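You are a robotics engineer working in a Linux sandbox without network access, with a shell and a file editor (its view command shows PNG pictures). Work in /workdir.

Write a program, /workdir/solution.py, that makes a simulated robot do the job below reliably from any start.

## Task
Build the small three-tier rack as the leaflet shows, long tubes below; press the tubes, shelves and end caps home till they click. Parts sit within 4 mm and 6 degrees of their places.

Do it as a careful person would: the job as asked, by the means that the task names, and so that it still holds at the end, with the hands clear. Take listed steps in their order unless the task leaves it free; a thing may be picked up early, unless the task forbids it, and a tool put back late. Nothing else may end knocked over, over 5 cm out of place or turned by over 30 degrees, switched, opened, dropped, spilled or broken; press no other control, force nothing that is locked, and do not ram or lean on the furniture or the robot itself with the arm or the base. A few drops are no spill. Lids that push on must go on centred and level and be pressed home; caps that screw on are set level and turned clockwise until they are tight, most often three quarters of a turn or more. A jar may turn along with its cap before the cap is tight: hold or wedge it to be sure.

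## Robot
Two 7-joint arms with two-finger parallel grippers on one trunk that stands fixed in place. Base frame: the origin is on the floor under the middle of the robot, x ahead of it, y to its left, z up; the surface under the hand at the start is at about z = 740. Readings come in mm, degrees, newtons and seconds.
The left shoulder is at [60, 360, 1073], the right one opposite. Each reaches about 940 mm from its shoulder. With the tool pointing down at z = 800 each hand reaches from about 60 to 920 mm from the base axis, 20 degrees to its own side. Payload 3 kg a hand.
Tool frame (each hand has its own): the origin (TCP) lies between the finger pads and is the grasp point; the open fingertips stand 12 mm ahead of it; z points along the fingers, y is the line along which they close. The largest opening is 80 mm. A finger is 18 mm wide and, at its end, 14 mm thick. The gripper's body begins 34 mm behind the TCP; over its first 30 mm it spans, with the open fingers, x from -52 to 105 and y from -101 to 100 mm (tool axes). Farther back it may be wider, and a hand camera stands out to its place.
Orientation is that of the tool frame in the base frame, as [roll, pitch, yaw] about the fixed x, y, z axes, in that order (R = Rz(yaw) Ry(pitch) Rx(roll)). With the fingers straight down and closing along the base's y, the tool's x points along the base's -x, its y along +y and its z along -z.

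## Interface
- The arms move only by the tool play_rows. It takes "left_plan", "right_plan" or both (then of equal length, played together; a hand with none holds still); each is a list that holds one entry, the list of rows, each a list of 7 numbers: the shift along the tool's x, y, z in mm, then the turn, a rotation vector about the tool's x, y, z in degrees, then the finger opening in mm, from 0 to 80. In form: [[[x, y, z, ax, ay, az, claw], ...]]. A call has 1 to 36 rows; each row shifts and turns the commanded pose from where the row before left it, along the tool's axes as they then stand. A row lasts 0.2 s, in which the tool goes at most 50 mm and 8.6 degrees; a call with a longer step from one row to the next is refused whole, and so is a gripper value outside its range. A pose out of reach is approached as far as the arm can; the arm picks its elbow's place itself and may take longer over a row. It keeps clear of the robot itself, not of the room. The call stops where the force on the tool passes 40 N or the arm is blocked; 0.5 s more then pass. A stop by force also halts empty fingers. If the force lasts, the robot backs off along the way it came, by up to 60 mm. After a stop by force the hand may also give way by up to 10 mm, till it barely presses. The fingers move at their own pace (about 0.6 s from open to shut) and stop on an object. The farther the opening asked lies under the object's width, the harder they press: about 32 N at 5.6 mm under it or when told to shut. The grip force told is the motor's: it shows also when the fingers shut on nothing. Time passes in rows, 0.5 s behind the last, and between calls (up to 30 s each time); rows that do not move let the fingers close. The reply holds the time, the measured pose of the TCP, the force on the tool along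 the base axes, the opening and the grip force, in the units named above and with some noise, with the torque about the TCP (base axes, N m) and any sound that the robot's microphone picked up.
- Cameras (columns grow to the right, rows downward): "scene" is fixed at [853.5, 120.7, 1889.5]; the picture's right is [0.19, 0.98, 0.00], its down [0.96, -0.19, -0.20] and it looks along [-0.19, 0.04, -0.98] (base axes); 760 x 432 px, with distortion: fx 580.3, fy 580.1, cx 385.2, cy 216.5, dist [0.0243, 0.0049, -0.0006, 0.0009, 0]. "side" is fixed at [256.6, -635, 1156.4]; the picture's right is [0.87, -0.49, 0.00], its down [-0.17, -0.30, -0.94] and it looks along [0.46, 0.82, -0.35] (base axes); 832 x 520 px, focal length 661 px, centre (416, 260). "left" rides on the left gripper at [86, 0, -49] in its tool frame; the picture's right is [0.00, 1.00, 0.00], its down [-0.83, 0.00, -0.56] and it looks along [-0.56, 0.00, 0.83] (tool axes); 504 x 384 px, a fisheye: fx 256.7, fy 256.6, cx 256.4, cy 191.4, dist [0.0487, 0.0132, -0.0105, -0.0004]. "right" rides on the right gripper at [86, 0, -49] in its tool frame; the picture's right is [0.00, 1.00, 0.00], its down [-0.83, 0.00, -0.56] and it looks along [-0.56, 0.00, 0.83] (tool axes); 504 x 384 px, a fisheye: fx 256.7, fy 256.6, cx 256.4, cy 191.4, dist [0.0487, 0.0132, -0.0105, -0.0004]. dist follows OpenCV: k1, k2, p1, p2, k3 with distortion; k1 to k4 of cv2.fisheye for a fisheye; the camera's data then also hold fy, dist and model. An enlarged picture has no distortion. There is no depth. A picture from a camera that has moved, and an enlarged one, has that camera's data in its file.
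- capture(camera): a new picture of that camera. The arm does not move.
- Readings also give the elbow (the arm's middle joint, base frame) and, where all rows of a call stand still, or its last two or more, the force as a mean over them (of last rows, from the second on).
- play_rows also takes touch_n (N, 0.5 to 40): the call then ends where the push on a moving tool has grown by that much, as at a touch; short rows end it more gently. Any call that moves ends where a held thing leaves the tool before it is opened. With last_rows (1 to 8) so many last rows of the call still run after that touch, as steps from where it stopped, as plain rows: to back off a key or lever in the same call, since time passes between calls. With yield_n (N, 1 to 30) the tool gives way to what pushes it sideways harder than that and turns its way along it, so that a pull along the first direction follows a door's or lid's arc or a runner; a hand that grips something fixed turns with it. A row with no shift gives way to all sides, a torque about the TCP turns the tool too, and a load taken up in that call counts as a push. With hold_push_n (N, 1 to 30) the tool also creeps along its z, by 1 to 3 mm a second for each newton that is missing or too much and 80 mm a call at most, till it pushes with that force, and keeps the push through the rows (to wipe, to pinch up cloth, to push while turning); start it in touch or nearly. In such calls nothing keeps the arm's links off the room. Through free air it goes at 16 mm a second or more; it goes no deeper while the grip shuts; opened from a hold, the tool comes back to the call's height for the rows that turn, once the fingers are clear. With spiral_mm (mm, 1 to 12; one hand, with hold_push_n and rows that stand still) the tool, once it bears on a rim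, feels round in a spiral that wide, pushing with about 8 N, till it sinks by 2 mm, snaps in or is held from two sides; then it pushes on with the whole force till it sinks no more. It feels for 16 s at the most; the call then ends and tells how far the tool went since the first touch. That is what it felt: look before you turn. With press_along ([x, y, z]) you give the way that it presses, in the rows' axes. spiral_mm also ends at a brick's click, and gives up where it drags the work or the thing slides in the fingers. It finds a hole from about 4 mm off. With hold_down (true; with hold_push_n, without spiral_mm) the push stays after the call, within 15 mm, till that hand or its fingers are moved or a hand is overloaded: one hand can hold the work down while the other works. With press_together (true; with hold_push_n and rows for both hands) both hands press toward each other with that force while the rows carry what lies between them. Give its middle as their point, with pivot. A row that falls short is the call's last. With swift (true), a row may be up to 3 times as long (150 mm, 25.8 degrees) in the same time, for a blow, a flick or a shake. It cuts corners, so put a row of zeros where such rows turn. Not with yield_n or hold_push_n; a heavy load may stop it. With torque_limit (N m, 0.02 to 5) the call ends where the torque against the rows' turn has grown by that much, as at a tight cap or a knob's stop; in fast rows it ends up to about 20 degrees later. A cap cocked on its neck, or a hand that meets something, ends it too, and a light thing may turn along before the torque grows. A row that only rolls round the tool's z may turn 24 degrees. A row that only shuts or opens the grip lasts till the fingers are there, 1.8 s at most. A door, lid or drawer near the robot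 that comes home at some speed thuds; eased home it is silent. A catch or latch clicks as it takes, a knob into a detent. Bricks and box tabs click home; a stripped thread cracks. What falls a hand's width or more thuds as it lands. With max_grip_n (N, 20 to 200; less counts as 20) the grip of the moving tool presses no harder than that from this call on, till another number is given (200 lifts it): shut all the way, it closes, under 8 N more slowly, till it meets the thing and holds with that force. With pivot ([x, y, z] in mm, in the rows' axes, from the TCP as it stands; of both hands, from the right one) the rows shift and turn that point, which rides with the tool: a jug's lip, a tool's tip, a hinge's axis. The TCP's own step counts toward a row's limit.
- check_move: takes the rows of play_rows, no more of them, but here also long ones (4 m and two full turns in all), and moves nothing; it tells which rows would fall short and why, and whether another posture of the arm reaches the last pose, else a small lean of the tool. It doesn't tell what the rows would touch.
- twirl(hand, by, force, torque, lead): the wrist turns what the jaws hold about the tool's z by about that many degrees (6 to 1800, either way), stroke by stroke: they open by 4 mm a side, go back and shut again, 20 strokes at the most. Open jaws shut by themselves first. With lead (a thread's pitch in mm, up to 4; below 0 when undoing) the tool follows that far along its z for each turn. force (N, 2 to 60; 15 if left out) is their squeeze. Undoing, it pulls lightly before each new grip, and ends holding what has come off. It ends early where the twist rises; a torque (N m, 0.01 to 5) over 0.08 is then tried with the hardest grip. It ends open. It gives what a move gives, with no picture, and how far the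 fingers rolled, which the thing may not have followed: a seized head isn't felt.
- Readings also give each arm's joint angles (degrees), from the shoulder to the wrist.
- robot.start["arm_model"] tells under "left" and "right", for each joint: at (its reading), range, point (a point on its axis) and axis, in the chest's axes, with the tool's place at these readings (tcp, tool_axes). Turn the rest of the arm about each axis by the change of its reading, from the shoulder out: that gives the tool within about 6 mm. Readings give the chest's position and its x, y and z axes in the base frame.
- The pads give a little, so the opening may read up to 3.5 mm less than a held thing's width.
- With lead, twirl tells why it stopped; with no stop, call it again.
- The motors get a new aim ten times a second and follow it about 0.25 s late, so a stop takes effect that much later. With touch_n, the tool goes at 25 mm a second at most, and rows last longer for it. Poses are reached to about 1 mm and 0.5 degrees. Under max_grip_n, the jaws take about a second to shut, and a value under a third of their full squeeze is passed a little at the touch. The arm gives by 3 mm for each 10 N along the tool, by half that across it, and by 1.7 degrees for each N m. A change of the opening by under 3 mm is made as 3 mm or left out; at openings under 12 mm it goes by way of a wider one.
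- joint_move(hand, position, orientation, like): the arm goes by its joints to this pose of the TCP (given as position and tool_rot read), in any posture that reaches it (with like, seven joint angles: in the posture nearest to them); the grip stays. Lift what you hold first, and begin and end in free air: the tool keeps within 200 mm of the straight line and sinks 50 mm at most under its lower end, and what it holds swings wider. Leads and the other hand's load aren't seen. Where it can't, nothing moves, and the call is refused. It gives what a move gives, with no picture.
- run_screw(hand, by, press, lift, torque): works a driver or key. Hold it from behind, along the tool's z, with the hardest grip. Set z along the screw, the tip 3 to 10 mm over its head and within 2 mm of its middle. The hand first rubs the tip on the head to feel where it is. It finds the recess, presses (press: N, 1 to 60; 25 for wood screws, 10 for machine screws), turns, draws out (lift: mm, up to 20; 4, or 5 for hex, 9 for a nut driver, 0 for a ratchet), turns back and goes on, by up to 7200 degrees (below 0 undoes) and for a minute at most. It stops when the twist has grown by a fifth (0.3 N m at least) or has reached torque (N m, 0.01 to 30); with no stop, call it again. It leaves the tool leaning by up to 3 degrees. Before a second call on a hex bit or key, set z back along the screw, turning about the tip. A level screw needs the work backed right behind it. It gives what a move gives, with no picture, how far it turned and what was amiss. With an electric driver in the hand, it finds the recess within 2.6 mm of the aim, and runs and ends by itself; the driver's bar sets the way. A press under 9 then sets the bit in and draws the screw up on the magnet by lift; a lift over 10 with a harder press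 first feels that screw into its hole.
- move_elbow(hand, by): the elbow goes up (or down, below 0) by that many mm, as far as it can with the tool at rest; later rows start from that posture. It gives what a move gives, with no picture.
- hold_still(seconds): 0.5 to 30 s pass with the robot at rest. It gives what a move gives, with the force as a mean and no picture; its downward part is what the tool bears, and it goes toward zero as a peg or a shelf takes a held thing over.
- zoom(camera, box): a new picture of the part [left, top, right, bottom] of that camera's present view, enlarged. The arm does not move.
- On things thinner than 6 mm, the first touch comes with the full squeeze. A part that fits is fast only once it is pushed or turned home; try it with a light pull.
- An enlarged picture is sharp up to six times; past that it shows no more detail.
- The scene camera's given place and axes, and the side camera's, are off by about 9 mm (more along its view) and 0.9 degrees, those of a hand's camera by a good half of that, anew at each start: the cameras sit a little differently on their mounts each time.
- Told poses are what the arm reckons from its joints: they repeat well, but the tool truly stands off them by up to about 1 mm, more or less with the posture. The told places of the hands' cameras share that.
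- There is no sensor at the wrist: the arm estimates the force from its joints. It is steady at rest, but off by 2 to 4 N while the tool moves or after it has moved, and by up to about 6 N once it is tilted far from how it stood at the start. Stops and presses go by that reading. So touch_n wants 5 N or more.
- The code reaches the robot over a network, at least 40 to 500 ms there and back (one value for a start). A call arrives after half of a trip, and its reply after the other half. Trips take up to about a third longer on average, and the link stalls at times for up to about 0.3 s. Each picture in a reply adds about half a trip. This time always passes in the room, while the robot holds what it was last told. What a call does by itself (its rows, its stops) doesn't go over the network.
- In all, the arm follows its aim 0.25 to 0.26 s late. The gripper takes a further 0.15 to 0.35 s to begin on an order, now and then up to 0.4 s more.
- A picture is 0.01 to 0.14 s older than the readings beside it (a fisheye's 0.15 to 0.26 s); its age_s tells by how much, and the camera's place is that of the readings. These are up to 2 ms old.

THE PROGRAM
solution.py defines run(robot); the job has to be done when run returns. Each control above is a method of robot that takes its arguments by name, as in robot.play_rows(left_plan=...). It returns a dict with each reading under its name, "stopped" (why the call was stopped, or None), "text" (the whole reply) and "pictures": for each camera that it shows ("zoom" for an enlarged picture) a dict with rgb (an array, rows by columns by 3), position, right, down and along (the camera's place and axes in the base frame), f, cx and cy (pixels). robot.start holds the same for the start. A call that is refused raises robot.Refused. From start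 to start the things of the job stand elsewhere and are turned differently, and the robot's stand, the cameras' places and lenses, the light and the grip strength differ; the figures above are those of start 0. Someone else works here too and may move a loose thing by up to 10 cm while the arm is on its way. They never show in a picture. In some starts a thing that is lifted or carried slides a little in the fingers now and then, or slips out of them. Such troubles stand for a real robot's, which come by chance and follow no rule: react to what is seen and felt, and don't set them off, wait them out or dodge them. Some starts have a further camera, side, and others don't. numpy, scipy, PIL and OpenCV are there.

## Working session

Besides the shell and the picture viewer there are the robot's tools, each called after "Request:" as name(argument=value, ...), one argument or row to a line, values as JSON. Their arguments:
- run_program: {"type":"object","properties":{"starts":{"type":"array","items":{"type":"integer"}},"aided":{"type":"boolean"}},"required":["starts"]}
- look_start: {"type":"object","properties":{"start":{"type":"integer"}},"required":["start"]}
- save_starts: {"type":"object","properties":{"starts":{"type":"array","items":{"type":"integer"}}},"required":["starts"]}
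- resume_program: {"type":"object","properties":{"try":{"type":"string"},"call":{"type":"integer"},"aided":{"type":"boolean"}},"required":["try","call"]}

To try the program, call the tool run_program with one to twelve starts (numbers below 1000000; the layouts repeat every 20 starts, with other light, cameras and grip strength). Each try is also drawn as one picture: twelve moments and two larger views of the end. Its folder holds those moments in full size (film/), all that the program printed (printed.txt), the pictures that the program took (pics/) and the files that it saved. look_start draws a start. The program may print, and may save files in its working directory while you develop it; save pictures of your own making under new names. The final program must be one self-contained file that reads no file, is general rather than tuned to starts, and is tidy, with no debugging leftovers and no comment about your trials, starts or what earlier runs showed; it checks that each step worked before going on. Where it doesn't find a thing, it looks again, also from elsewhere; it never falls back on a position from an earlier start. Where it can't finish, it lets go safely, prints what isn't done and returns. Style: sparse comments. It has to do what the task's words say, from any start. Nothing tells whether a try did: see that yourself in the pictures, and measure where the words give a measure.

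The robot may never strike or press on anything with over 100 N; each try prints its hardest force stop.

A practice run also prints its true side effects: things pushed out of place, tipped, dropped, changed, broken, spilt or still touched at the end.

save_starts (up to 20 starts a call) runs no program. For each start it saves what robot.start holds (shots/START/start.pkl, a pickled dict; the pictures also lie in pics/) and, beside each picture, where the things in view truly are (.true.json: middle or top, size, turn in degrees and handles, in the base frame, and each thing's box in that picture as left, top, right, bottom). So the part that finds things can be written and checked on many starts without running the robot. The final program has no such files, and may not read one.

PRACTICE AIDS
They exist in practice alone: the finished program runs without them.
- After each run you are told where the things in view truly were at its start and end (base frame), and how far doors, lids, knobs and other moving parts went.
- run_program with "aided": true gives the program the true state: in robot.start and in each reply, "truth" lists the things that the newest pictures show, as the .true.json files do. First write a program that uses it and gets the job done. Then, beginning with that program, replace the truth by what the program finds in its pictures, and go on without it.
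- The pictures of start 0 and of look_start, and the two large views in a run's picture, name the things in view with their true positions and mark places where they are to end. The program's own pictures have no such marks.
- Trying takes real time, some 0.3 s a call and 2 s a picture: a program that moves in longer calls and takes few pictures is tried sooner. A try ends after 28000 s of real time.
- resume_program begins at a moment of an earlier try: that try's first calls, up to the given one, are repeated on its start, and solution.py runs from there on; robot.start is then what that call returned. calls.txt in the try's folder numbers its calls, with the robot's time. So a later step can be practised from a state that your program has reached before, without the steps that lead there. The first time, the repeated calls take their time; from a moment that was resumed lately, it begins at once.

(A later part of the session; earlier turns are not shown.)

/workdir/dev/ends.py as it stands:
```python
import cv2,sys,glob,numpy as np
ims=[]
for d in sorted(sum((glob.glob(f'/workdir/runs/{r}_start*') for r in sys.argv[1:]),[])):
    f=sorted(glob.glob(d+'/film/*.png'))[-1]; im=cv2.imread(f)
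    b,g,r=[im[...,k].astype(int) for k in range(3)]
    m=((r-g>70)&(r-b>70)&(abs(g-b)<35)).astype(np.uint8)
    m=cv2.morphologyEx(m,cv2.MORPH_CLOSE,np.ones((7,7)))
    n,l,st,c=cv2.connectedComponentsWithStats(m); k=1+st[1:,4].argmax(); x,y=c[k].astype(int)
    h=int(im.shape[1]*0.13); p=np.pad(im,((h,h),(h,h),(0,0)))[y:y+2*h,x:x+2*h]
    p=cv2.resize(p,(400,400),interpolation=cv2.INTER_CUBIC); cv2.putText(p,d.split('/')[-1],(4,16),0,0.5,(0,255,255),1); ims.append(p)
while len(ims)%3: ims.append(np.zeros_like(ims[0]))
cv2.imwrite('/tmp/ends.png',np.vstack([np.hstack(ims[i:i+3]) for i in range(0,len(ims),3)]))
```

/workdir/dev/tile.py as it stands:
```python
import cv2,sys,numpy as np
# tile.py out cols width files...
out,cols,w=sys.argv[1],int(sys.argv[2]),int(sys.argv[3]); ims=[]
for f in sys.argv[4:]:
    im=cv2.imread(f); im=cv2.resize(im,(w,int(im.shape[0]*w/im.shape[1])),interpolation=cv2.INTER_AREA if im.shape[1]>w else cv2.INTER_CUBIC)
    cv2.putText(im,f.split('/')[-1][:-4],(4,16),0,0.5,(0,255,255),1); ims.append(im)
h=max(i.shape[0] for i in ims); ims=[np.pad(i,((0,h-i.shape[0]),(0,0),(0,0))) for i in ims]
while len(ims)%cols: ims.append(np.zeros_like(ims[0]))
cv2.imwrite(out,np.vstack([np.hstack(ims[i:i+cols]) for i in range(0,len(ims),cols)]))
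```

View /tmp/ends.png

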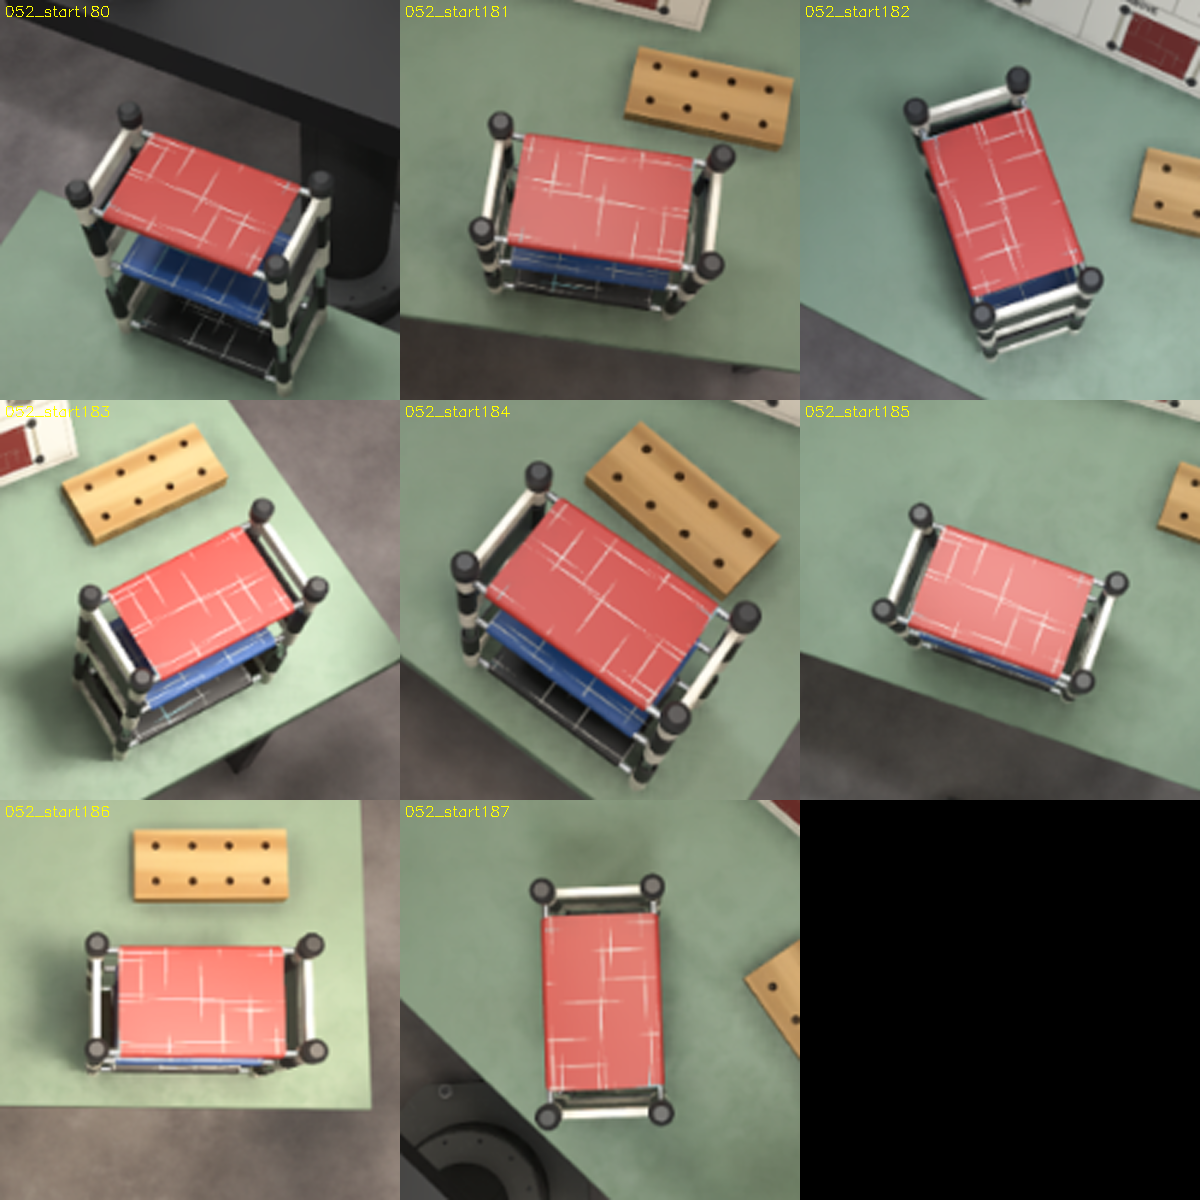

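Request:
run_program(
  starts=[188,209,191,192,213,194,196,198],
)

```text
start 188: the program ran to its end; ended at 963 s after 490 calls; force stops 1, the hardest at 40 N; side effects: none; picture: runs/053_start188/film.png
truly, at the start (base frame, mm): black rack shelf middle [760.0, 138.0, 759.0], turned -97.0 degrees; stiff side panel middle [504.0, -229.0, 766.0], turned -13.0 degrees; stiff side panel middle [632.0, -305.0, 766.0], turned 109.0 degrees; stiff side panel middle [682.0, -61.0, 766.0], turned 179.0 degrees; stiff side panel middle [518.0, -84.0, 766.0], turned -176.0 degrees; long rack tube middle [835.0, -93.0, 807.0], turned -82.0 degrees; long rack tube middle [842.0, -140.0, 807.0], turned -82.0 degrees; long rack tube middle [848.0, -188.0, 807.0], turned -82.0 degrees; long rack tube middle [855.0, -235.0, 807.0], turned -82.0 degrees; blue rack shelf middle [763.0, 459.0, 759.0], turned -112.0 degrees; short rack tube middle [788.0, -99.0, 790.0], turned -82.0 degrees; short rack tube middle [794.0, -147.0, 790.0], turned -82.0 degrees; short rack tube middle [801.0, -194.0, 790.0], turned -82.0 degrees; short rack tube middle [807.0, -242.0, 790.0], turned -82.0 degrees; red rack shelf middle [543.0, 474.0, 759.0], turned -86.0 degrees; end cap middle [545.0, 310.0, 750.0], turned 164.0 degrees
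truly, at the end (base frame, mm): black rack shelf middle [545.0, -21.0, 759.0], turned -91.0 degrees; stiff side panel middle [543.0, -127.0, 804.0], turned -91.0 degrees; stiff side panel middle [543.0, -126.0, 939.0], turned 89.0 degrees; stiff side panel middle [547.0, 84.0, 804.0], turned -91.0 degrees; stiff side panel middle [546.0, 83.0, 939.0], turned -91.0 degrees; long rack tube middle [492.0, -126.0, 827.0], turned -70.0 degrees; long rack tube middle [596.0, -127.0, 827.0], turned -110.0 degrees; long rack tube middle [495.0, 84.0, 827.0], turned -82.0 degrees; long rack tube middle [599.0, 83.0, 827.0], turned -90.0 degrees; blue rack shelf middle [545.0, -21.0, 894.0], turned -91.0 degrees; short rack tube middle [492.0, -125.0, 944.0], turned -71.0 degrees; short rack tube middle [596.0, -127.0, 944.0], turned -111.0 degrees; short rack tube middle [495.0, 85.0, 944.0], turned -101.0 degrees; short rack tube middle [599.0, 83.0, 944.0], turned -101.0 degrees; red rack shelf middle [545.0, -21.0, 994.0], turned -91.0 degrees; end cap middle [598.0, 83.0, 1018.0], turned 153.0 degrees
Trouble: the left arm was stopped: stopped in row 1 (left hand): the force on the tool passed its limit at 40 N (the readings are from after the stop); the commanded pose is now the measured one
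Trouble: the end cap isn't where it was
The rack is built.

start 209: the program ran to its end; ended at 847 s after 427 calls; force stops 0; side effects: none; picture: runs/053_start209/film.png
truly, at the start (base frame, mm): black rack shelf middle [718.0, 189.0, 759.0], turned 59.0 degrees; stiff side panel middle [667.0, -140.0, 766.0], turned 179.0 degrees; stiff side panel middle [527.0, -12.0, 766.0], turned -84.0 degrees; stiff side panel middle [530.0, -222.0, 766.0], turned -76.0 degrees; stiff side panel middle [556.0, -141.0, 766.0], turned -116.0 degrees; long rack tube middle [832.0, -36.0, 807.0], turned -113.0 degrees; long rack tube middle [814.0, -80.0, 807.0], turned -113.0 degrees; long rack tube middle [795.0, -124.0, 807.0], turned -113.0 degrees; long rack tube middle [777.0, -169.0, 807.0], turned -113.0 degrees; blue rack shelf middle [886.0, 531.0, 759.0], turned 179.0 degrees; short rack tube middle [788.0, -17.0, 790.0], turned -113.0 degrees; short rack tube middle [770.0, -62.0, 790.0], turned -113.0 degrees; short rack tube middle [751.0, -106.0, 790.0], turned -113.0 degrees; short rack tube middle [732.0, -150.0, 790.0], turned -113.0 degrees; red rack shelf middle [541.0, 520.0, 759.0], turned 85.0 degrees; end cap middle [707.0, 408.0, 750.0], turned -3.0 degrees
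truly, at the end (base frame, mm): black rack shelf middle [524.0, 38.0, 759.0], turned 89.0 degrees; stiff side panel middle [523.0, -67.0, 804.0], turned 89.0 degrees; stiff side panel middle [526.0, 143.0, 939.0], turned -91.0 degrees; stiff side panel middle [523.0, -67.0, 939.0], turned -91.0 degrees; stiff side panel middle [525.0, 143.0, 804.0], turned -91.0 degrees; long rack tube middle [471.0, -66.0, 827.0], turned -90.0 degrees; long rack tube middle [575.0, -67.0, 827.0], turned -112.0 degrees; long rack tube middle [474.0, 144.0, 827.0], turned -80.0 degrees; long rack tube middle [578.0, 143.0, 827.0], turned -92.0 degrees; blue rack shelf middle [524.0, 38.0, 894.0], turned 89.0 degrees; short rack tube middle [471.0, -66.0, 944.0], turned -121.0 degrees; short rack tube middle [575.0, -67.0, 944.0], turned -112.0 degrees; short rack tube middle [577.0, 143.0, 944.0], turned -131.0 degrees; short rack tube middle [473.0, 144.0, 944.0], turned -80.0 degrees; red rack shelf middle [524.0, 38.0, 994.0], turned 90.0 degrees; end cap middle [577.0, 143.0, 1018.0], turned -25.0 degrees
The rack is built.

start 191: the program ran to its end; ended at 867 s after 408 calls; force stops 0; side effects: none; picture: runs/053_start191/film.png
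truly, at the start (base frame, mm): black rack shelf middle [610.0, 182.0, 759.0], turned -90.0 degrees; stiff side panel middle [728.0, 117.0, 766.0], turned 23.0 degrees; stiff side panel middle [746.0, -53.0, 766.0], turned -13.0 degrees; stiff side panel middle [434.0, -167.0, 766.0], turned 55.0 degrees; stiff side panel middle [434.0, -52.0, 766.0], turned 79.0 degrees; long rack tube middle [590.0, -61.0, 807.0], turned -92.0 degrees; long rack tube middle [588.0, -109.0, 807.0], turned -92.0 degrees; long rack tube middle [586.0, -157.0, 807.0], turned -92.0 degrees; long rack tube middle [584.0, -205.0, 807.0], turned -92.0 degrees; blue rack shelf middle [696.0, 442.0, 759.0], turned -82.0 degrees; short rack tube middle [542.0, -59.0, 790.0], turned -92.0 degrees; short rack tube middle [540.0, -107.0, 790.0], turned -92.0 degrees; short rack tube middle [538.0, -155.0, 790.0], turned -92.0 degrees; short rack tube middle [536.0, -203.0, 790.0], turned -92.0 degrees; red rack shelf middle [535.0, 475.0, 759.0], turned 94.0 degrees; end cap middle [440.0, 259.0, 750.0], turned -54.0 degrees
truly, at the end (base frame, mm): black rack shelf middle [492.0, 70.0, 759.0], turned -135.0 degrees; stiff side panel middle [567.0, 144.0, 804.0], turned 45.0 degrees; stiff side panel middle [417.0, -3.0, 804.0], turned 45.0 degrees; stiff side panel middle [567.0, 144.0, 939.0], turned -135.0 degrees; stiff side panel middle [416.0, -3.0, 939.0], turned 45.0 degrees; long rack tube middle [603.0, 107.0, 827.0], turned -65.0 degrees; long rack tube middle [530.0, 181.0, 827.0], turned -65.0 degrees; long rack tube middle [381.0, 34.0, 827.0], turned -97.0 degrees; long rack tube middle [454.0, -40.0, 827.0], turned -95.0 degrees; blue rack shelf middle [492.0, 70.0,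 894.0], turned -135.0 degrees; short rack tube middle [453.0, -40.0, 944.0], turned 144.0 degrees; short rack tube middle [530.0, 181.0, 944.0], turned -25.0 degrees; short rack tube middle [603.0, 107.0, 944.0], turned -137.0 degrees; short rack tube middle [380.0, 34.0, 944.0], turned -56.0 degrees; red rack shelf middle [492.0, 70.0, 994.0], turned 45.0 degrees; end cap middle [381.0, 34.0, 1018.0], turned -99.0 degrees
The rack is built.

start 192: the program ran to its end; ended at 841 s after 438 calls; force stops 0; side effects: none; picture: runs/053_start192/film.png
truly, at the start (base frame, mm): black rack shelf middle [627.0, 321.0, 759.0], turned 92.0 degrees; stiff side panel middle [674.0, -145.0, 766.0], turned 94.0 degrees; stiff side panel middle [442.0, -122.0, 766.0], turned -80.0 degrees; stiff side panel middle [582.0, -49.0, 766.0], turned 21.0 degrees; stiff side panel middle [594.0, 121.0, 766.0], turned -175.0 degrees; long rack tube middle [754.0, 117.0, 807.0], turned -93.0 degrees; long rack tube middle [751.0, 69.0, 807.0], turned -93.0 degrees; long rack tube middle [749.0, 21.0, 807.0], turned -93.0 degrees; long rack tube middle [747.0, -27.0, 807.0], turned -93.0 degrees; blue rack shelf middle [683.0, 610.0, 759.0], turned -107.0 degrees; short rack tube middle [706.0, 119.0, 790.0], turned -93.0 degrees; short rack tube middle [704.0, 71.0, 790.0], turned -93.0 degrees; short rack tube middle [701.0, 23.0, 790.0], turned -93.0 degrees; short rack tube middle [699.0, -25.0, 790.0], turned -93.0 degrees; red rack shelf middle [475.0, 580.0, 759.0], turned -103.0 degrees; end cap middle [432.0, 414.0, 750.0], turned -169.0 degrees
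truly, at the end (base frame, mm): black rack shelf middle [454.0, -19.0, 759.0], turned 90.0 degrees; stiff side panel middle [454.0, -125.0, 804.0], turned 90.0 degrees; stiff side panel middle [454.0, 86.0, 804.0], turned -90.0 degrees; stiff side panel middle [453.0, -124.0, 939.0], turned 90.0 degrees; stiff side panel middle [453.0, 85.0, 939.0], turned -90.0 degrees; long rack tube middle [402.0, 86.0, 827.0], turned -120.0 degrees; long rack tube middle [506.0, 86.0, 827.0], turned -170.0 degrees; long rack tube middle [402.0, -124.0, 827.0], turned -90.0 degrees; long rack tube middle [506.0, -124.0, 827.0], turned -110.0 degrees; blue rack shelf middle [454.0, -19.0, 894.0], turned 90.0 degrees; short rack tube middle [402.0, 86.0, 944.0], turned -110.0 degrees; short rack tube middle [506.0, 86.0, 944.0], turned -70.0 degrees; short rack tube middle [402.0, -124.0, 944.0], turned -130.0 degrees; short rack tube middle [506.0, -124.0, 944.0], turned -111.0 degrees; red rack shelf middle [454.0, -19.0, 994.0], turned 90.0 degrees; end cap middle [402.0, 86.0, 1018.0], turned 161.0 degrees
Trouble: the end cap isn't where it was
The rack is built.

start 213: the program ran to its end; ended at 995 s after 542 calls; force stops 0; side effects: none; picture: runs/053_start213/film.png
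truly, at the start (base frame, mm): black rack shelf middle [666.0, 203.0, 759.0], turned -100.0 degrees; stiff side panel middle [519.0, 10.0, 766.0], turned 179.0 degrees; stiff side panel middle [420.0, -131.0, 766.0], turned 153.0 degrees; stiff side panel middle [533.0, -93.0, 766.0], turned 85.0 degrees; stiff side panel middle [431.0, -280.0, 766.0], turned 65.0 degrees; long rack tube middle [707.0, -82.0, 807.0], turned -88.0 degrees; long rack tube middle [709.0, -130.0, 807.0], turned -88.0 degrees; long rack tube middle [711.0, -178.0, 807.0], turned -88.0 degrees; long rack tube middle [712.0, -226.0, 807.0], turned -88.0 degrees; blue rack shelf middle [735.0, 476.0, 759.0], turned 161.0 degrees; short rack tube middle [659.0, -84.0, 790.0], turned -88.0 degrees; short rack tube middle [661.0, -132.0, 790.0], turned -88.0 degrees; short rack tube middle [663.0, -180.0, 790.0], turned -88.0 degrees; short rack tube middle [664.0, -228.0, 790.0], turned -88.0 degrees; red rack shelf middle [456.0, 476.0, 759.0], turned -102.0 degrees; end cap middle [532.0, 171.0, 750.0], turned -34.0 degrees
truly, at the end (base frame, mm): black rack shelf middle [493.0, -52.0, 759.0], turned -91.0 degrees; stiff side panel middle [495.0, 53.0, 939.0], turned -91.0 degrees; stiff side panel middle [495.0, 53.0, 804.0], turned -91.0 degrees; stiff side panel middle [492.0, -157.0, 939.0], turned 89.0 degrees; stiff side panel middle [492.0, -157.0, 804.0], turned 89.0 degrees; long rack tube middle [443.0, 54.0, 827.0], turned -80.0 degrees; long rack tube middle [547.0, 52.0, 827.0], turned -101.0 degrees; long rack tube middle [544.0, -157.0, 827.0], turned -123.0 degrees; long rack tube middle [440.0, -156.0, 827.0], turned -81.0 degrees; blue rack shelf middle [493.0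, -52.0, 894.0], turned 89.0 degrees; short rack tube middle [440.0, -156.0, 944.0], turned -92.0 degrees; short rack tube middle [443.0, 54.0, 944.0], turned -79.0 degrees; short rack tube middle [544.0, -157.0, 944.0], turned -110.0 degrees; short rack tube middle [547.0, 53.0, 944.0], turned -101.0 degrees; red rack shelf middle [493.0, -52.0, 994.0], turned 89.0 degrees; end cap middle [547.0, 52.0, 1018.0], turned -4.0 degrees
Trouble: the end cap left the fingers
Trouble: the side panel left the fingers
The rack is built.

start 194: the program ran to its end; ended at 949 s after 437 calls; force stops 0; side effects: none; picture: runs/053_start194/film.png
truly, at the start (base frame, mm): black rack shelf middle [690.0, 272.0, 759.0], turned 87.0 degrees; stiff side panel middle [428.0, 31.0, 766.0], turned -31.0 degrees; stiff side panel middle [583.0, -6.0, 766.0], turned -153.0 degrees; stiff side panel middle [479.0, -139.0, 766.0], turned 86.0 degrees; stiff side panel middle [499.0, -219.0, 766.0], turned -118.0 degrees; long rack tube middle [750.0, 45.0, 807.0], turned -93.0 degrees; long rack tube middle [748.0, -3.0, 807.0], turned -93.0 degrees; long rack tube middle [746.0, -51.0, 807.0], turned -93.0 degrees; long rack tube middle [744.0, -99.0, 807.0], turned -93.0 degrees; blue rack shelf middle [652.0, 539.0, 759.0], turned -72.0 degrees; short rack tube middle [702.0, 47.0, 790.0], turned -93.0 degrees; short rack tube middle [700.0, -1.0, 790.0], turned -93.0 degrees; short rack tube middle [698.0, -49.0, 790.0], turned -93.0 degrees; short rack tube middle [696.0, -97.0, 790.0], turned -93.0 degrees; red rack shelf middle [453.0, 509.0, 759.0], turned -96.0 degrees; end cap middle [362.0, 300.0, 750.0], turned 141.0 degrees
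truly, at the end (base frame, mm): black rack shelf middle [510.0, -4.0, 759.0], turned 91.0 degrees; stiff side panel middle [512.0, -109.0, 939.0], turned -89.0 degrees; stiff side panel middle [507.0, 101.0, 804.0], turned -88.0 degrees; stiff side panel middle [507.0, 102.0, 939.0], turned 91.0 degrees; stiff side panel middle [512.0, -109.0, 804.0], turned -89.0 degrees; long rack tube middle [455.0, 100.0, 827.0], turned -158.0 degrees; long rack tube middle [460.0, -110.0, 827.0], turned -90.0 degrees; long rack tube middle [564.0, -108.0, 827.0], turned -111.0 degrees; long rack tube middle [559.0, 102.0, 827.0], turned -99.0 degrees; blue rack shelf middle [510.0, -4.0, 894.0], turned -89.0 degrees; short rack tube middle [460.0, -110.0, 944.0], turned -119.0 degrees; short rack tube middle [559.0, 102.0, 944.0], turned -68.0 degrees; short rack tube middle [455.0, 100.0, 944.0], turned -68.0 degrees; short rack tube middle [564.0, -108.0, 944.0], turned -78.0 degrees; red rack shelf middle [510.0, -4.0, 994.0], turned -89.0 degrees; end cap middle [455.0, 100.0, 1018.0], turned 173.0 degrees
The rack is built.

start 196: the program ran to its end; ended at 860 s after 414 calls; force stops 0; side effects: none; picture: runs/053_start196/film.png
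truly, at the start (base frame, mm): black rack shelf middle [666.0, 103.0, 759.0], turned -90.0 degrees; stiff side panel middle [513.0, -69.0, 766.0], turned 122.0 degrees; stiff side panel middle [814.0, -277.0, 766.0], turned 177.0 degrees; stiff side panel middle [510.0, -328.0, 766.0], turned -73.0 degrees; stiff side panel middle [530.0, 70.0, 766.0], turned -120.0 degrees; long rack tube middle [668.0, -133.0, 807.0], turned -89.0 degrees; long rack tube middle [668.0, -181.0, 807.0], turned -89.0 degrees; long rack tube middle [669.0, -229.0, 807.0], turned -89.0 degrees; long rack tube middle [670.0, -277.0, 807.0], turned -89.0 degrees; blue rack shelf middle [634.0, 424.0, 759.0], turned -85.0 degrees; short rack tube middle [620.0, -134.0, 790.0], turned -89.0 degrees; short rack tube middle [620.0, -182.0, 790.0], turned -89.0 degrees; short rack tube middle [621.0, -230.0, 790.0], turned -89.0 degrees; short rack tube middle [622.0, -278.0, 790.0], turned -89.0 degrees; red rack shelf middle [462.0, 429.0, 759.0], turned -98.0 degrees; end cap middle [476.0, 221.0, 750.0], turned 141.0 degrees
truly, at the end (base frame, mm): black rack shelf middle [506.0, 34.0, 759.0], turned -137.0 degrees; stiff side panel middle [430.0, -38.0, 804.0], turned -137.0 degrees; stiff side panel middle [430.0, -38.0, 939.0], turned 44.0 degrees; stiff side panel middle [583.0, 106.0, 804.0], turned -137.0 degrees; stiff side panel middle [583.0, 106.0, 939.0], turned -137.0 degrees; long rack tube middle [618.0, 68.0, 827.0], turned -107.0 degrees; long rack tube middle [547.0, 144.0, 827.0], turned -67.0 degrees; long rack tube middle [466.0, -76.0, 827.0], turned -107.0 degrees; long rack tube middle [394.0, -1.0, 827.0], turned -86.0 degrees; blue rack shelf middle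 [506.0, 34.0, 894.0], turned -137.0 degrees; short rack tube middle [618.0, 68.0, 944.0], turned -97.0 degrees; short rack tube middle [547.0, 144.0, 944.0], turned -67.0 degrees; short rack tube middle [466.0, -76.0, 944.0], turned -107.0 degrees; short rack tube middle [394.0, 0.0, 944.0], turned -26.0 degrees; red rack shelf middle [506.0, 34.0, 994.0], turned -137.0 degrees; end cap middle [618.0, 68.0, 1018.0], turned 144.0 degrees
The rack is built.

start 198: the program ran to its end; ended at 809 s after 424 calls; force stops 0; side effects: none; picture: runs/053_start198/film.png
truly, at the start (base frame, mm): black rack shelf middle [689.0, 132.0, 759.0], turned -91.0 degrees; stiff side panel middle [592.0, -170.0, 766.0], turned 6.0 degrees; stiff side panel middle [566.0, -77.0, 766.0], turned 95.0 degrees; stiff side panel middle [460.0, -129.0, 766.0], turned -5.0 degrees; stiff side panel middle [531.0, -268.0, 766.0], turned -13.0 degrees; long rack tube middle [782.0, -89.0, 807.0], turned -70.0 degrees; long rack tube middle [798.0, -134.0, 807.0], turned -70.0 degrees; long rack tube middle [814.0, -179.0, 807.0], turned -70.0 degrees; long rack tube middle [831.0, -224.0, 807.0], turned -70.0 degrees; blue rack shelf middle [791.0, 414.0, 759.0], turned -111.0 degrees; short rack tube middle [737.0, -105.0, 790.0], turned -70.0 degrees; short rack tube middle [753.0, -150.0, 790.0], turned -70.0 degrees; short rack tube middle [769.0, -195.0, 790.0], turned -70.0 degrees; short rack tube middle [785.0, -240.0, 790.0], turned -70.0 degrees; red rack shelf middle [591.0, 430.0, 759.0], turned -87.0 degrees; end cap middle [492.0, 280.0, 750.0], turned 13.0 degrees
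truly, at the end (base frame, mm): black rack shelf middle [540.0, 0.0, 759.0], turned -91.0 degrees; stiff side panel middle [538.0, -105.0, 939.0], turned -90.0 degrees; stiff side panel middle [542.0, 105.0, 939.0], turned 89.0 degrees; stiff side panel middle [538.0, -106.0, 804.0], turned -91.0 degrees; stiff side panel middle [542.0, 104.0, 804.0], turned -91.0 degrees; long rack tube middle [594.0, 104.0, 827.0], turned -102.0 degrees; long rack tube middle [490.0, 106.0, 827.0], turned 11.0 degrees; long rack tube middle [590.0, -106.0, 827.0], turned -22.0 degrees; long rack tube middle [486.0, -104.0, 827.0], turned -50.0 degrees; blue rack shelf middle [540.0, 0.0, 894.0], turned -91.0 degrees; short rack tube middle [486.0, -104.0, 944.0], turned -61.0 degrees; short rack tube middle [590.0, -106.0, 944.0], turned -10.0 degrees; short rack tube middle [490.0, 105.0, 944.0], turned 11.0 degrees; short rack tube middle [594.0, 104.0, 944.0], turned 1.0 degrees; red rack shelf middle [540.0, 0.0, 994.0], turned -91.0 degrees; end cap middle [593.0, 104.0, 1018.0], turned 3.0 degrees
The rack is built.
```

```bash
cd /workdir && OMP_NUM_THREADS=1 python3 dev/moved.py 053 -v; python3 dev/ends.py 053; grep -n -i "stop" runs/053_start188/calls.txt | head; sed -n 1,3p runs/053_start188/calls.txt; ls runs/053_start188/film
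```

```text
053_start188 246 0.0 [360.  61.] block iou 0.98
053_start191 257 0.0 [242.  47.] block iou 0.9
053_start192 301 0.0 [428. 303.] block iou 0.99
053_start194 269 0.0 [186. 145.] block iou 0.95
053_start196 302 0.0 [431. 297.] block iou 0.98
053_start198 309 0.0 [196. 147.] block iou 0.91
053_start209 299 0.0 [303. 325.] block iou 0.94
053_start213 276 0.0 [304. 340.] block iou 0.98
1 1.8 s play_rows
2 4.3 s play_rows
3 6.3 s play_rows
00_0s.png
01_23s.png
02_57s.png
03_124s.png
04_156s.png
05_222s.png
06_278s.png
07_367s.png
08_455s.png
09_630s.png
10_784s.png
11_963s.png
```

View /tmp/ends.png

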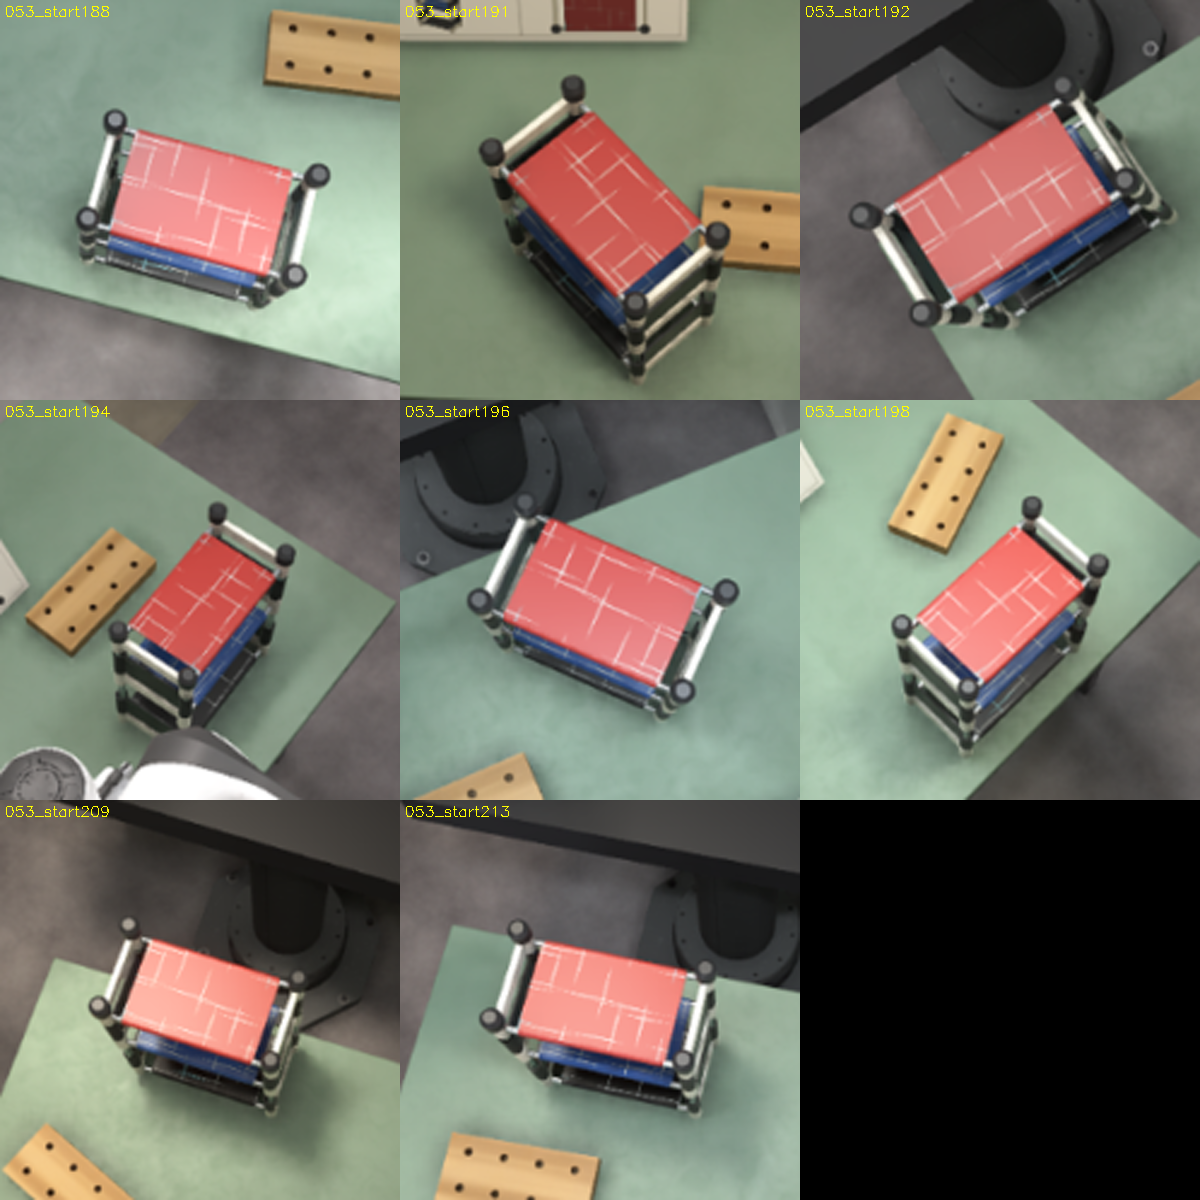

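View /workdir/runs/053_start188/film.png

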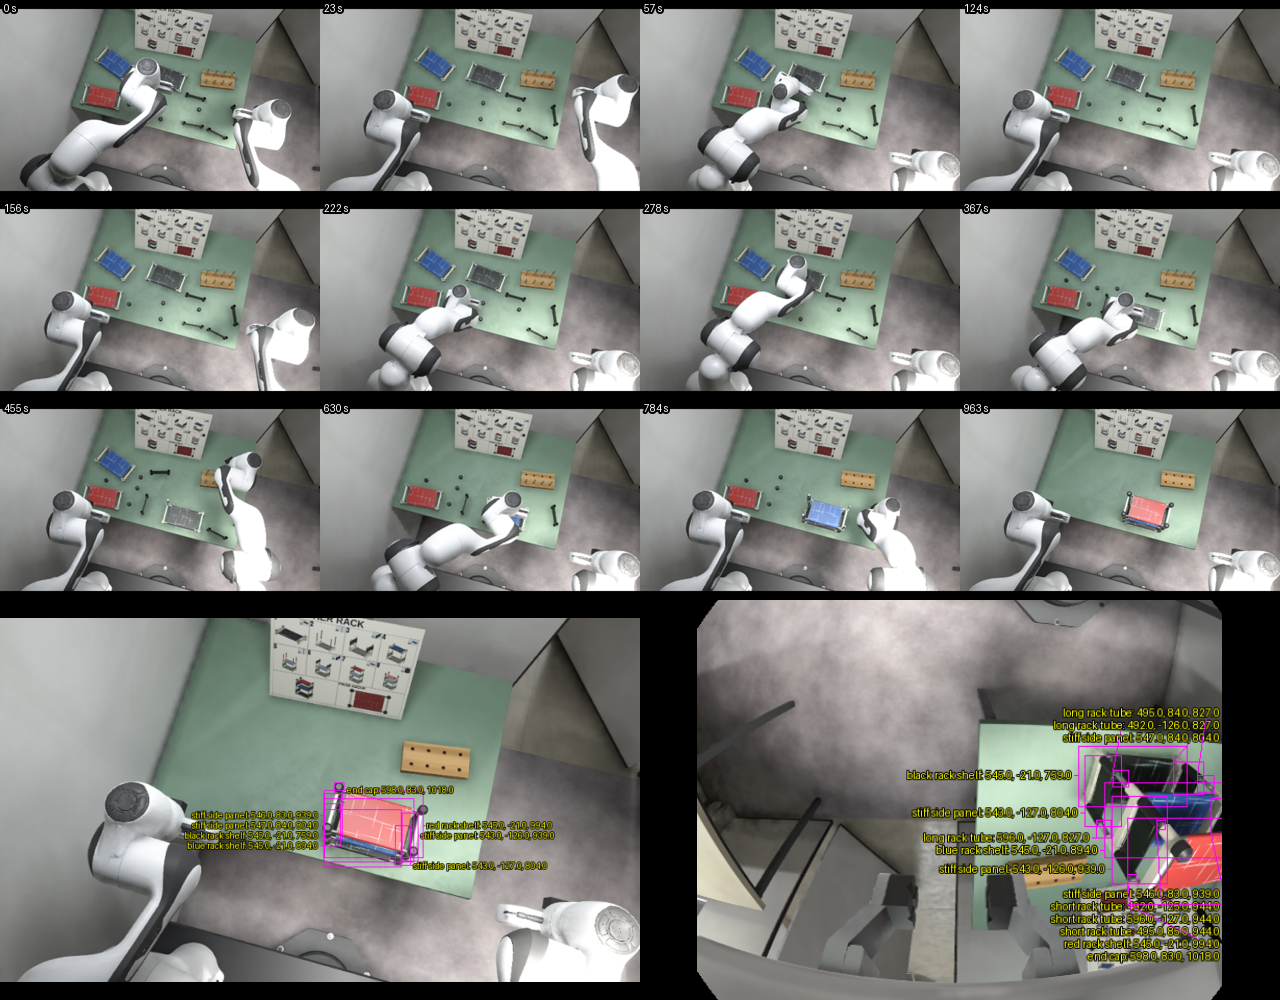

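```bash
cd /workdir && ls runs/053_start188/pics | grep png | head -90 | tr '\n' ' '; echo; awk '{printf "%s:%s:%s ", $1,$2,substr($4,1,4)}' runs/053_start188/calls.txt | cut -c1-3300; for r in 047 048 049; do grep -l "was stopped" runs/${r}_*/printed.txt; done; grep -h "was stopped" runs/04[7-9]_*/printed.txt | cut -c1-110
```

```text
000_left.png 000_right.png 000_scene.png 000_side.png 005_left.png 008_left.png 012_left.png 015_left.png 020_right.png 024_right.png 027_right.png 031_right.png 037_zoom.png 040_zoom.png 044_zoom.png 049_zoom.png 054_zoom.png 058_zoom.png 062_zoom.png 067_zoom.png 072_zoom.png 083_left.png 086_left.png 090_left.png 093_left.png 098_right.png 101_right.png 104_right.png 108_right.png 113_zoom.png 121_zoom.png 129_zoom.png 136_left.png 139_left.png 142_left.png 146_left.png 150_right.png 153_right.png 156_right.png 160_right.png 165_zoom.png 168_zoom.png 172_zoom.png 179_zoom.png 187_zoom.png 195_zoom.png 202_zoom.png 210_zoom.png 217_zoom.png 225_zoom.png 232_zoom.png 240_zoom.png 248_zoom.png 256_zoom.png 264_zoom.png 271_zoom.png 279_zoom.png 286_zoom.png 294_zoom.png 301_zoom.png 310_zoom.png 317_zoom.png 321_zoom.png 326_zoom.png 333_zoom.png 337_zoom.png 341_zoom.png 348_zoom.png 350_zoom.png 352_zoom.png 365_zoom.png 372_zoom.png 380_zoom.png 387_zoom.png 394_zoom.png 402_zoom.png 409_zoom.png 416_zoom.png 425_zoom.png 433_zoom.png 437_zoom.png 441_zoom.png 449_zoom.png 453_zoom.png 458_zoom.png 467_zoom.png 469_zoom.png 479_zoom.png 486_zoom.png 494_zoom.png 
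1:1.8:play 2:4.3:play 3:6.3:play 4:6.3:capt 5:7.9:play 6:9.1:play 7:9.2:capt 8:11.4:play 9:12.6:play 10:12.6:capt 11:14.4:play 12:15.6:play 13:15.6:capt 14:17.8:play 15:19.0:play 16:20.2:play 17:20.2:capt 18:21.8:play 19:23.0:play 20:23.1:capt 21:25.3:play 22:26.4:play 23:26.5:capt 24:28.1:play 25:29.3:play 26:29.4:capt 27:41.8:play 28:46.2:play 29:48.1:play 30:48.2:zoom 31:51.8:play 32:52.9:play 33:53.0:zoom 34:57.2:play 35:58.3:play 36:58.4:zoom 37:62.3:play 38:64.0:join 39:65.1:play 40:65.2:zoom 41:69.3:play 42:72.5:play 43:73.6:play 44:73.7:zoom 45:77.4:play 46:78.6:play 47:78.6:zoom 48:82.7:play 49:83.9:play 50:84.0:zoom 51:87.7:play 52:89.0:join 53:90.2:play 54:90.3:zoom 55:123.7:play 56:128.1:play 57:129.2:play 58:129.3:zoom 59:130.6:play 60:132.5:play 61:133.5:play 62:134.3:play 63:135.7:play 64:139.3:play 65:140.6:join 66:141.9:play 67:142.0:capt 68:143.8:play 69:145.0:play 70:145.1:capt 71:147.4:play 72:148.6:play 73:148.7:capt 74:150.5:play 75:151.7:play 76:151.7:capt 77:154.3:play 78:155.7:play 79:156.9:play 80:157.0:capt 81:158.8:play 82:159.9:play 83:160.0:capt 84:162.4:play 85:163.6:play 86:163.7:capt 87:165.5:play 88:166.6:play 89:166.7:capt 90:199.3:play 91:203.3:play 92:204.4:play 93:204.5:zoom 94:205.8:play 95:207.8:play 96:209.0:play 97:210.2:play 98:215.6:play 99:217.0:play 100:217.0:zoom 101:218.1:play 102:220.5:play 103:221.8:play 104:222.9:play 105:226.6:play 106:227.8:play 107:227.8:zoom 108:228.7:play 109:230.1:play 110:232.9:play 111:234.6:join 112:235.7:play 113:235.8:capt 114:238.4:play 115:240.3:play 116:240.4:capt 117:242.8:play 118:243.9:play 119:244.0:capt 120:245.8:play 121:247.0:play 122:247.1:capt 123:249.7:play 124:251.1:play 125:252.2:play 126:252.3:capt 127:254.1:play 128:255.3:play 129:255.4:capt 130:258.0:play 131:259.1:play 132:259.2:capt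 133:261.0:play 134:262.2:play 135:262.3:capt 136:274.4:play 137:277.8:play 138:279.0:play 139:279.1:zoom 140:282.0:play 141:283.1:play 142:283.2:zoom 143:310.2:play 144:312.2:play 145:312.2:zoom 146:313.5:play 147:315.3:play 148:316.5:play 149:317.7:play 150:322.7:play 151:324.3:play 152:324.4:zoom 153:325.4:play 154:328.1:play 155:329.2:play 156:330.4:play 157:334.2:play 158:335.4:play 159:335.4:zoom 160:336.5:play 161:338.3:play 162:339.8:play 163:341.0:play 164:346.4:play 165:347.8:play 166:347.8:zoom 167:348.9:play 168:351.2:play 169:352.5:play 170:353.7:play 171:355.9:play 172:357.0:play 173:357.1:zoom 174:358.4:play 175:360.6:play 176:361.9:play 177:363.2:play 178:367.2:play 179:368.6:play 180:368.6:zoom 181:369.9:play 182:372.6:play 183:373.7:play 184:375.1:play 185:378.1:play 186:379.2:play 187:379.3:zoom 188:380.6:play 189:382.5:play 190:383.8:play 191:385.0:play 192:388.8:play 193:390.2:play 194:390.2:zoom 195:391.3:play 196:393.7:play 197:395.0:play 198:396.3:play 199:399.4:play 200:400.5:play 201:400.6:zoom 202:401.7:play 203:403.4:play 204:405.0:play 205:406.2:play 206:408.8:play 207:410.2:play 208:410.2:zoom 209:411.4:play 210:414.0:play 211:415.0:play 212:416.2:play 213:420.1:play 214:425.2:play 215:427.1:play 216:427.2:zoom 217:428.1:play 218:430.6:play 219:431.9:play 220:433.1:play 221:439.7:play 222:440.9:play 223:440.9:zoom 224:445.5:play 225:448.1:play 226:449.3:play 227:450.6:play 228:453.8:play 229:454.9:play 230:455.0:zoom 231:455.8:play 232:
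```

```bash
cd /workdir && P=runs/053_start188/pics; python3 dev/tile.py /tmp/t.png 3 420 $P/072_zoom.png $P/083_left.png $P/113_zoom.png $P/121_zoom.png $P/129_zoom.png $P/172_zoom.png; cat $P/072_zoom.json | head -c 600; echo;  cat $P/113_zoom.json | head -c 400
```

```text
{"position": [509.8, 0.3, 904.4], "right": [0.9969, 0.0792, 0.0026], "down": [0.0637, -0.8213, 0.5669], "along": [0.0471, -0.565, -0.8237], "f": 496.5, "cx": 252.0, "cy": 301.2, "age_s": 0.164}
{"position": [510.9, 2.3, 905.1], "right": [0.9976, 0.0694, 0.0007], "down": [0.0568, -0.8218, 0.5669], "along": [0.0399, -0.5655, -0.8238], "f": 498.1, "cx": 253.4, "cy": 300.5, "age_s": 0.185}
```

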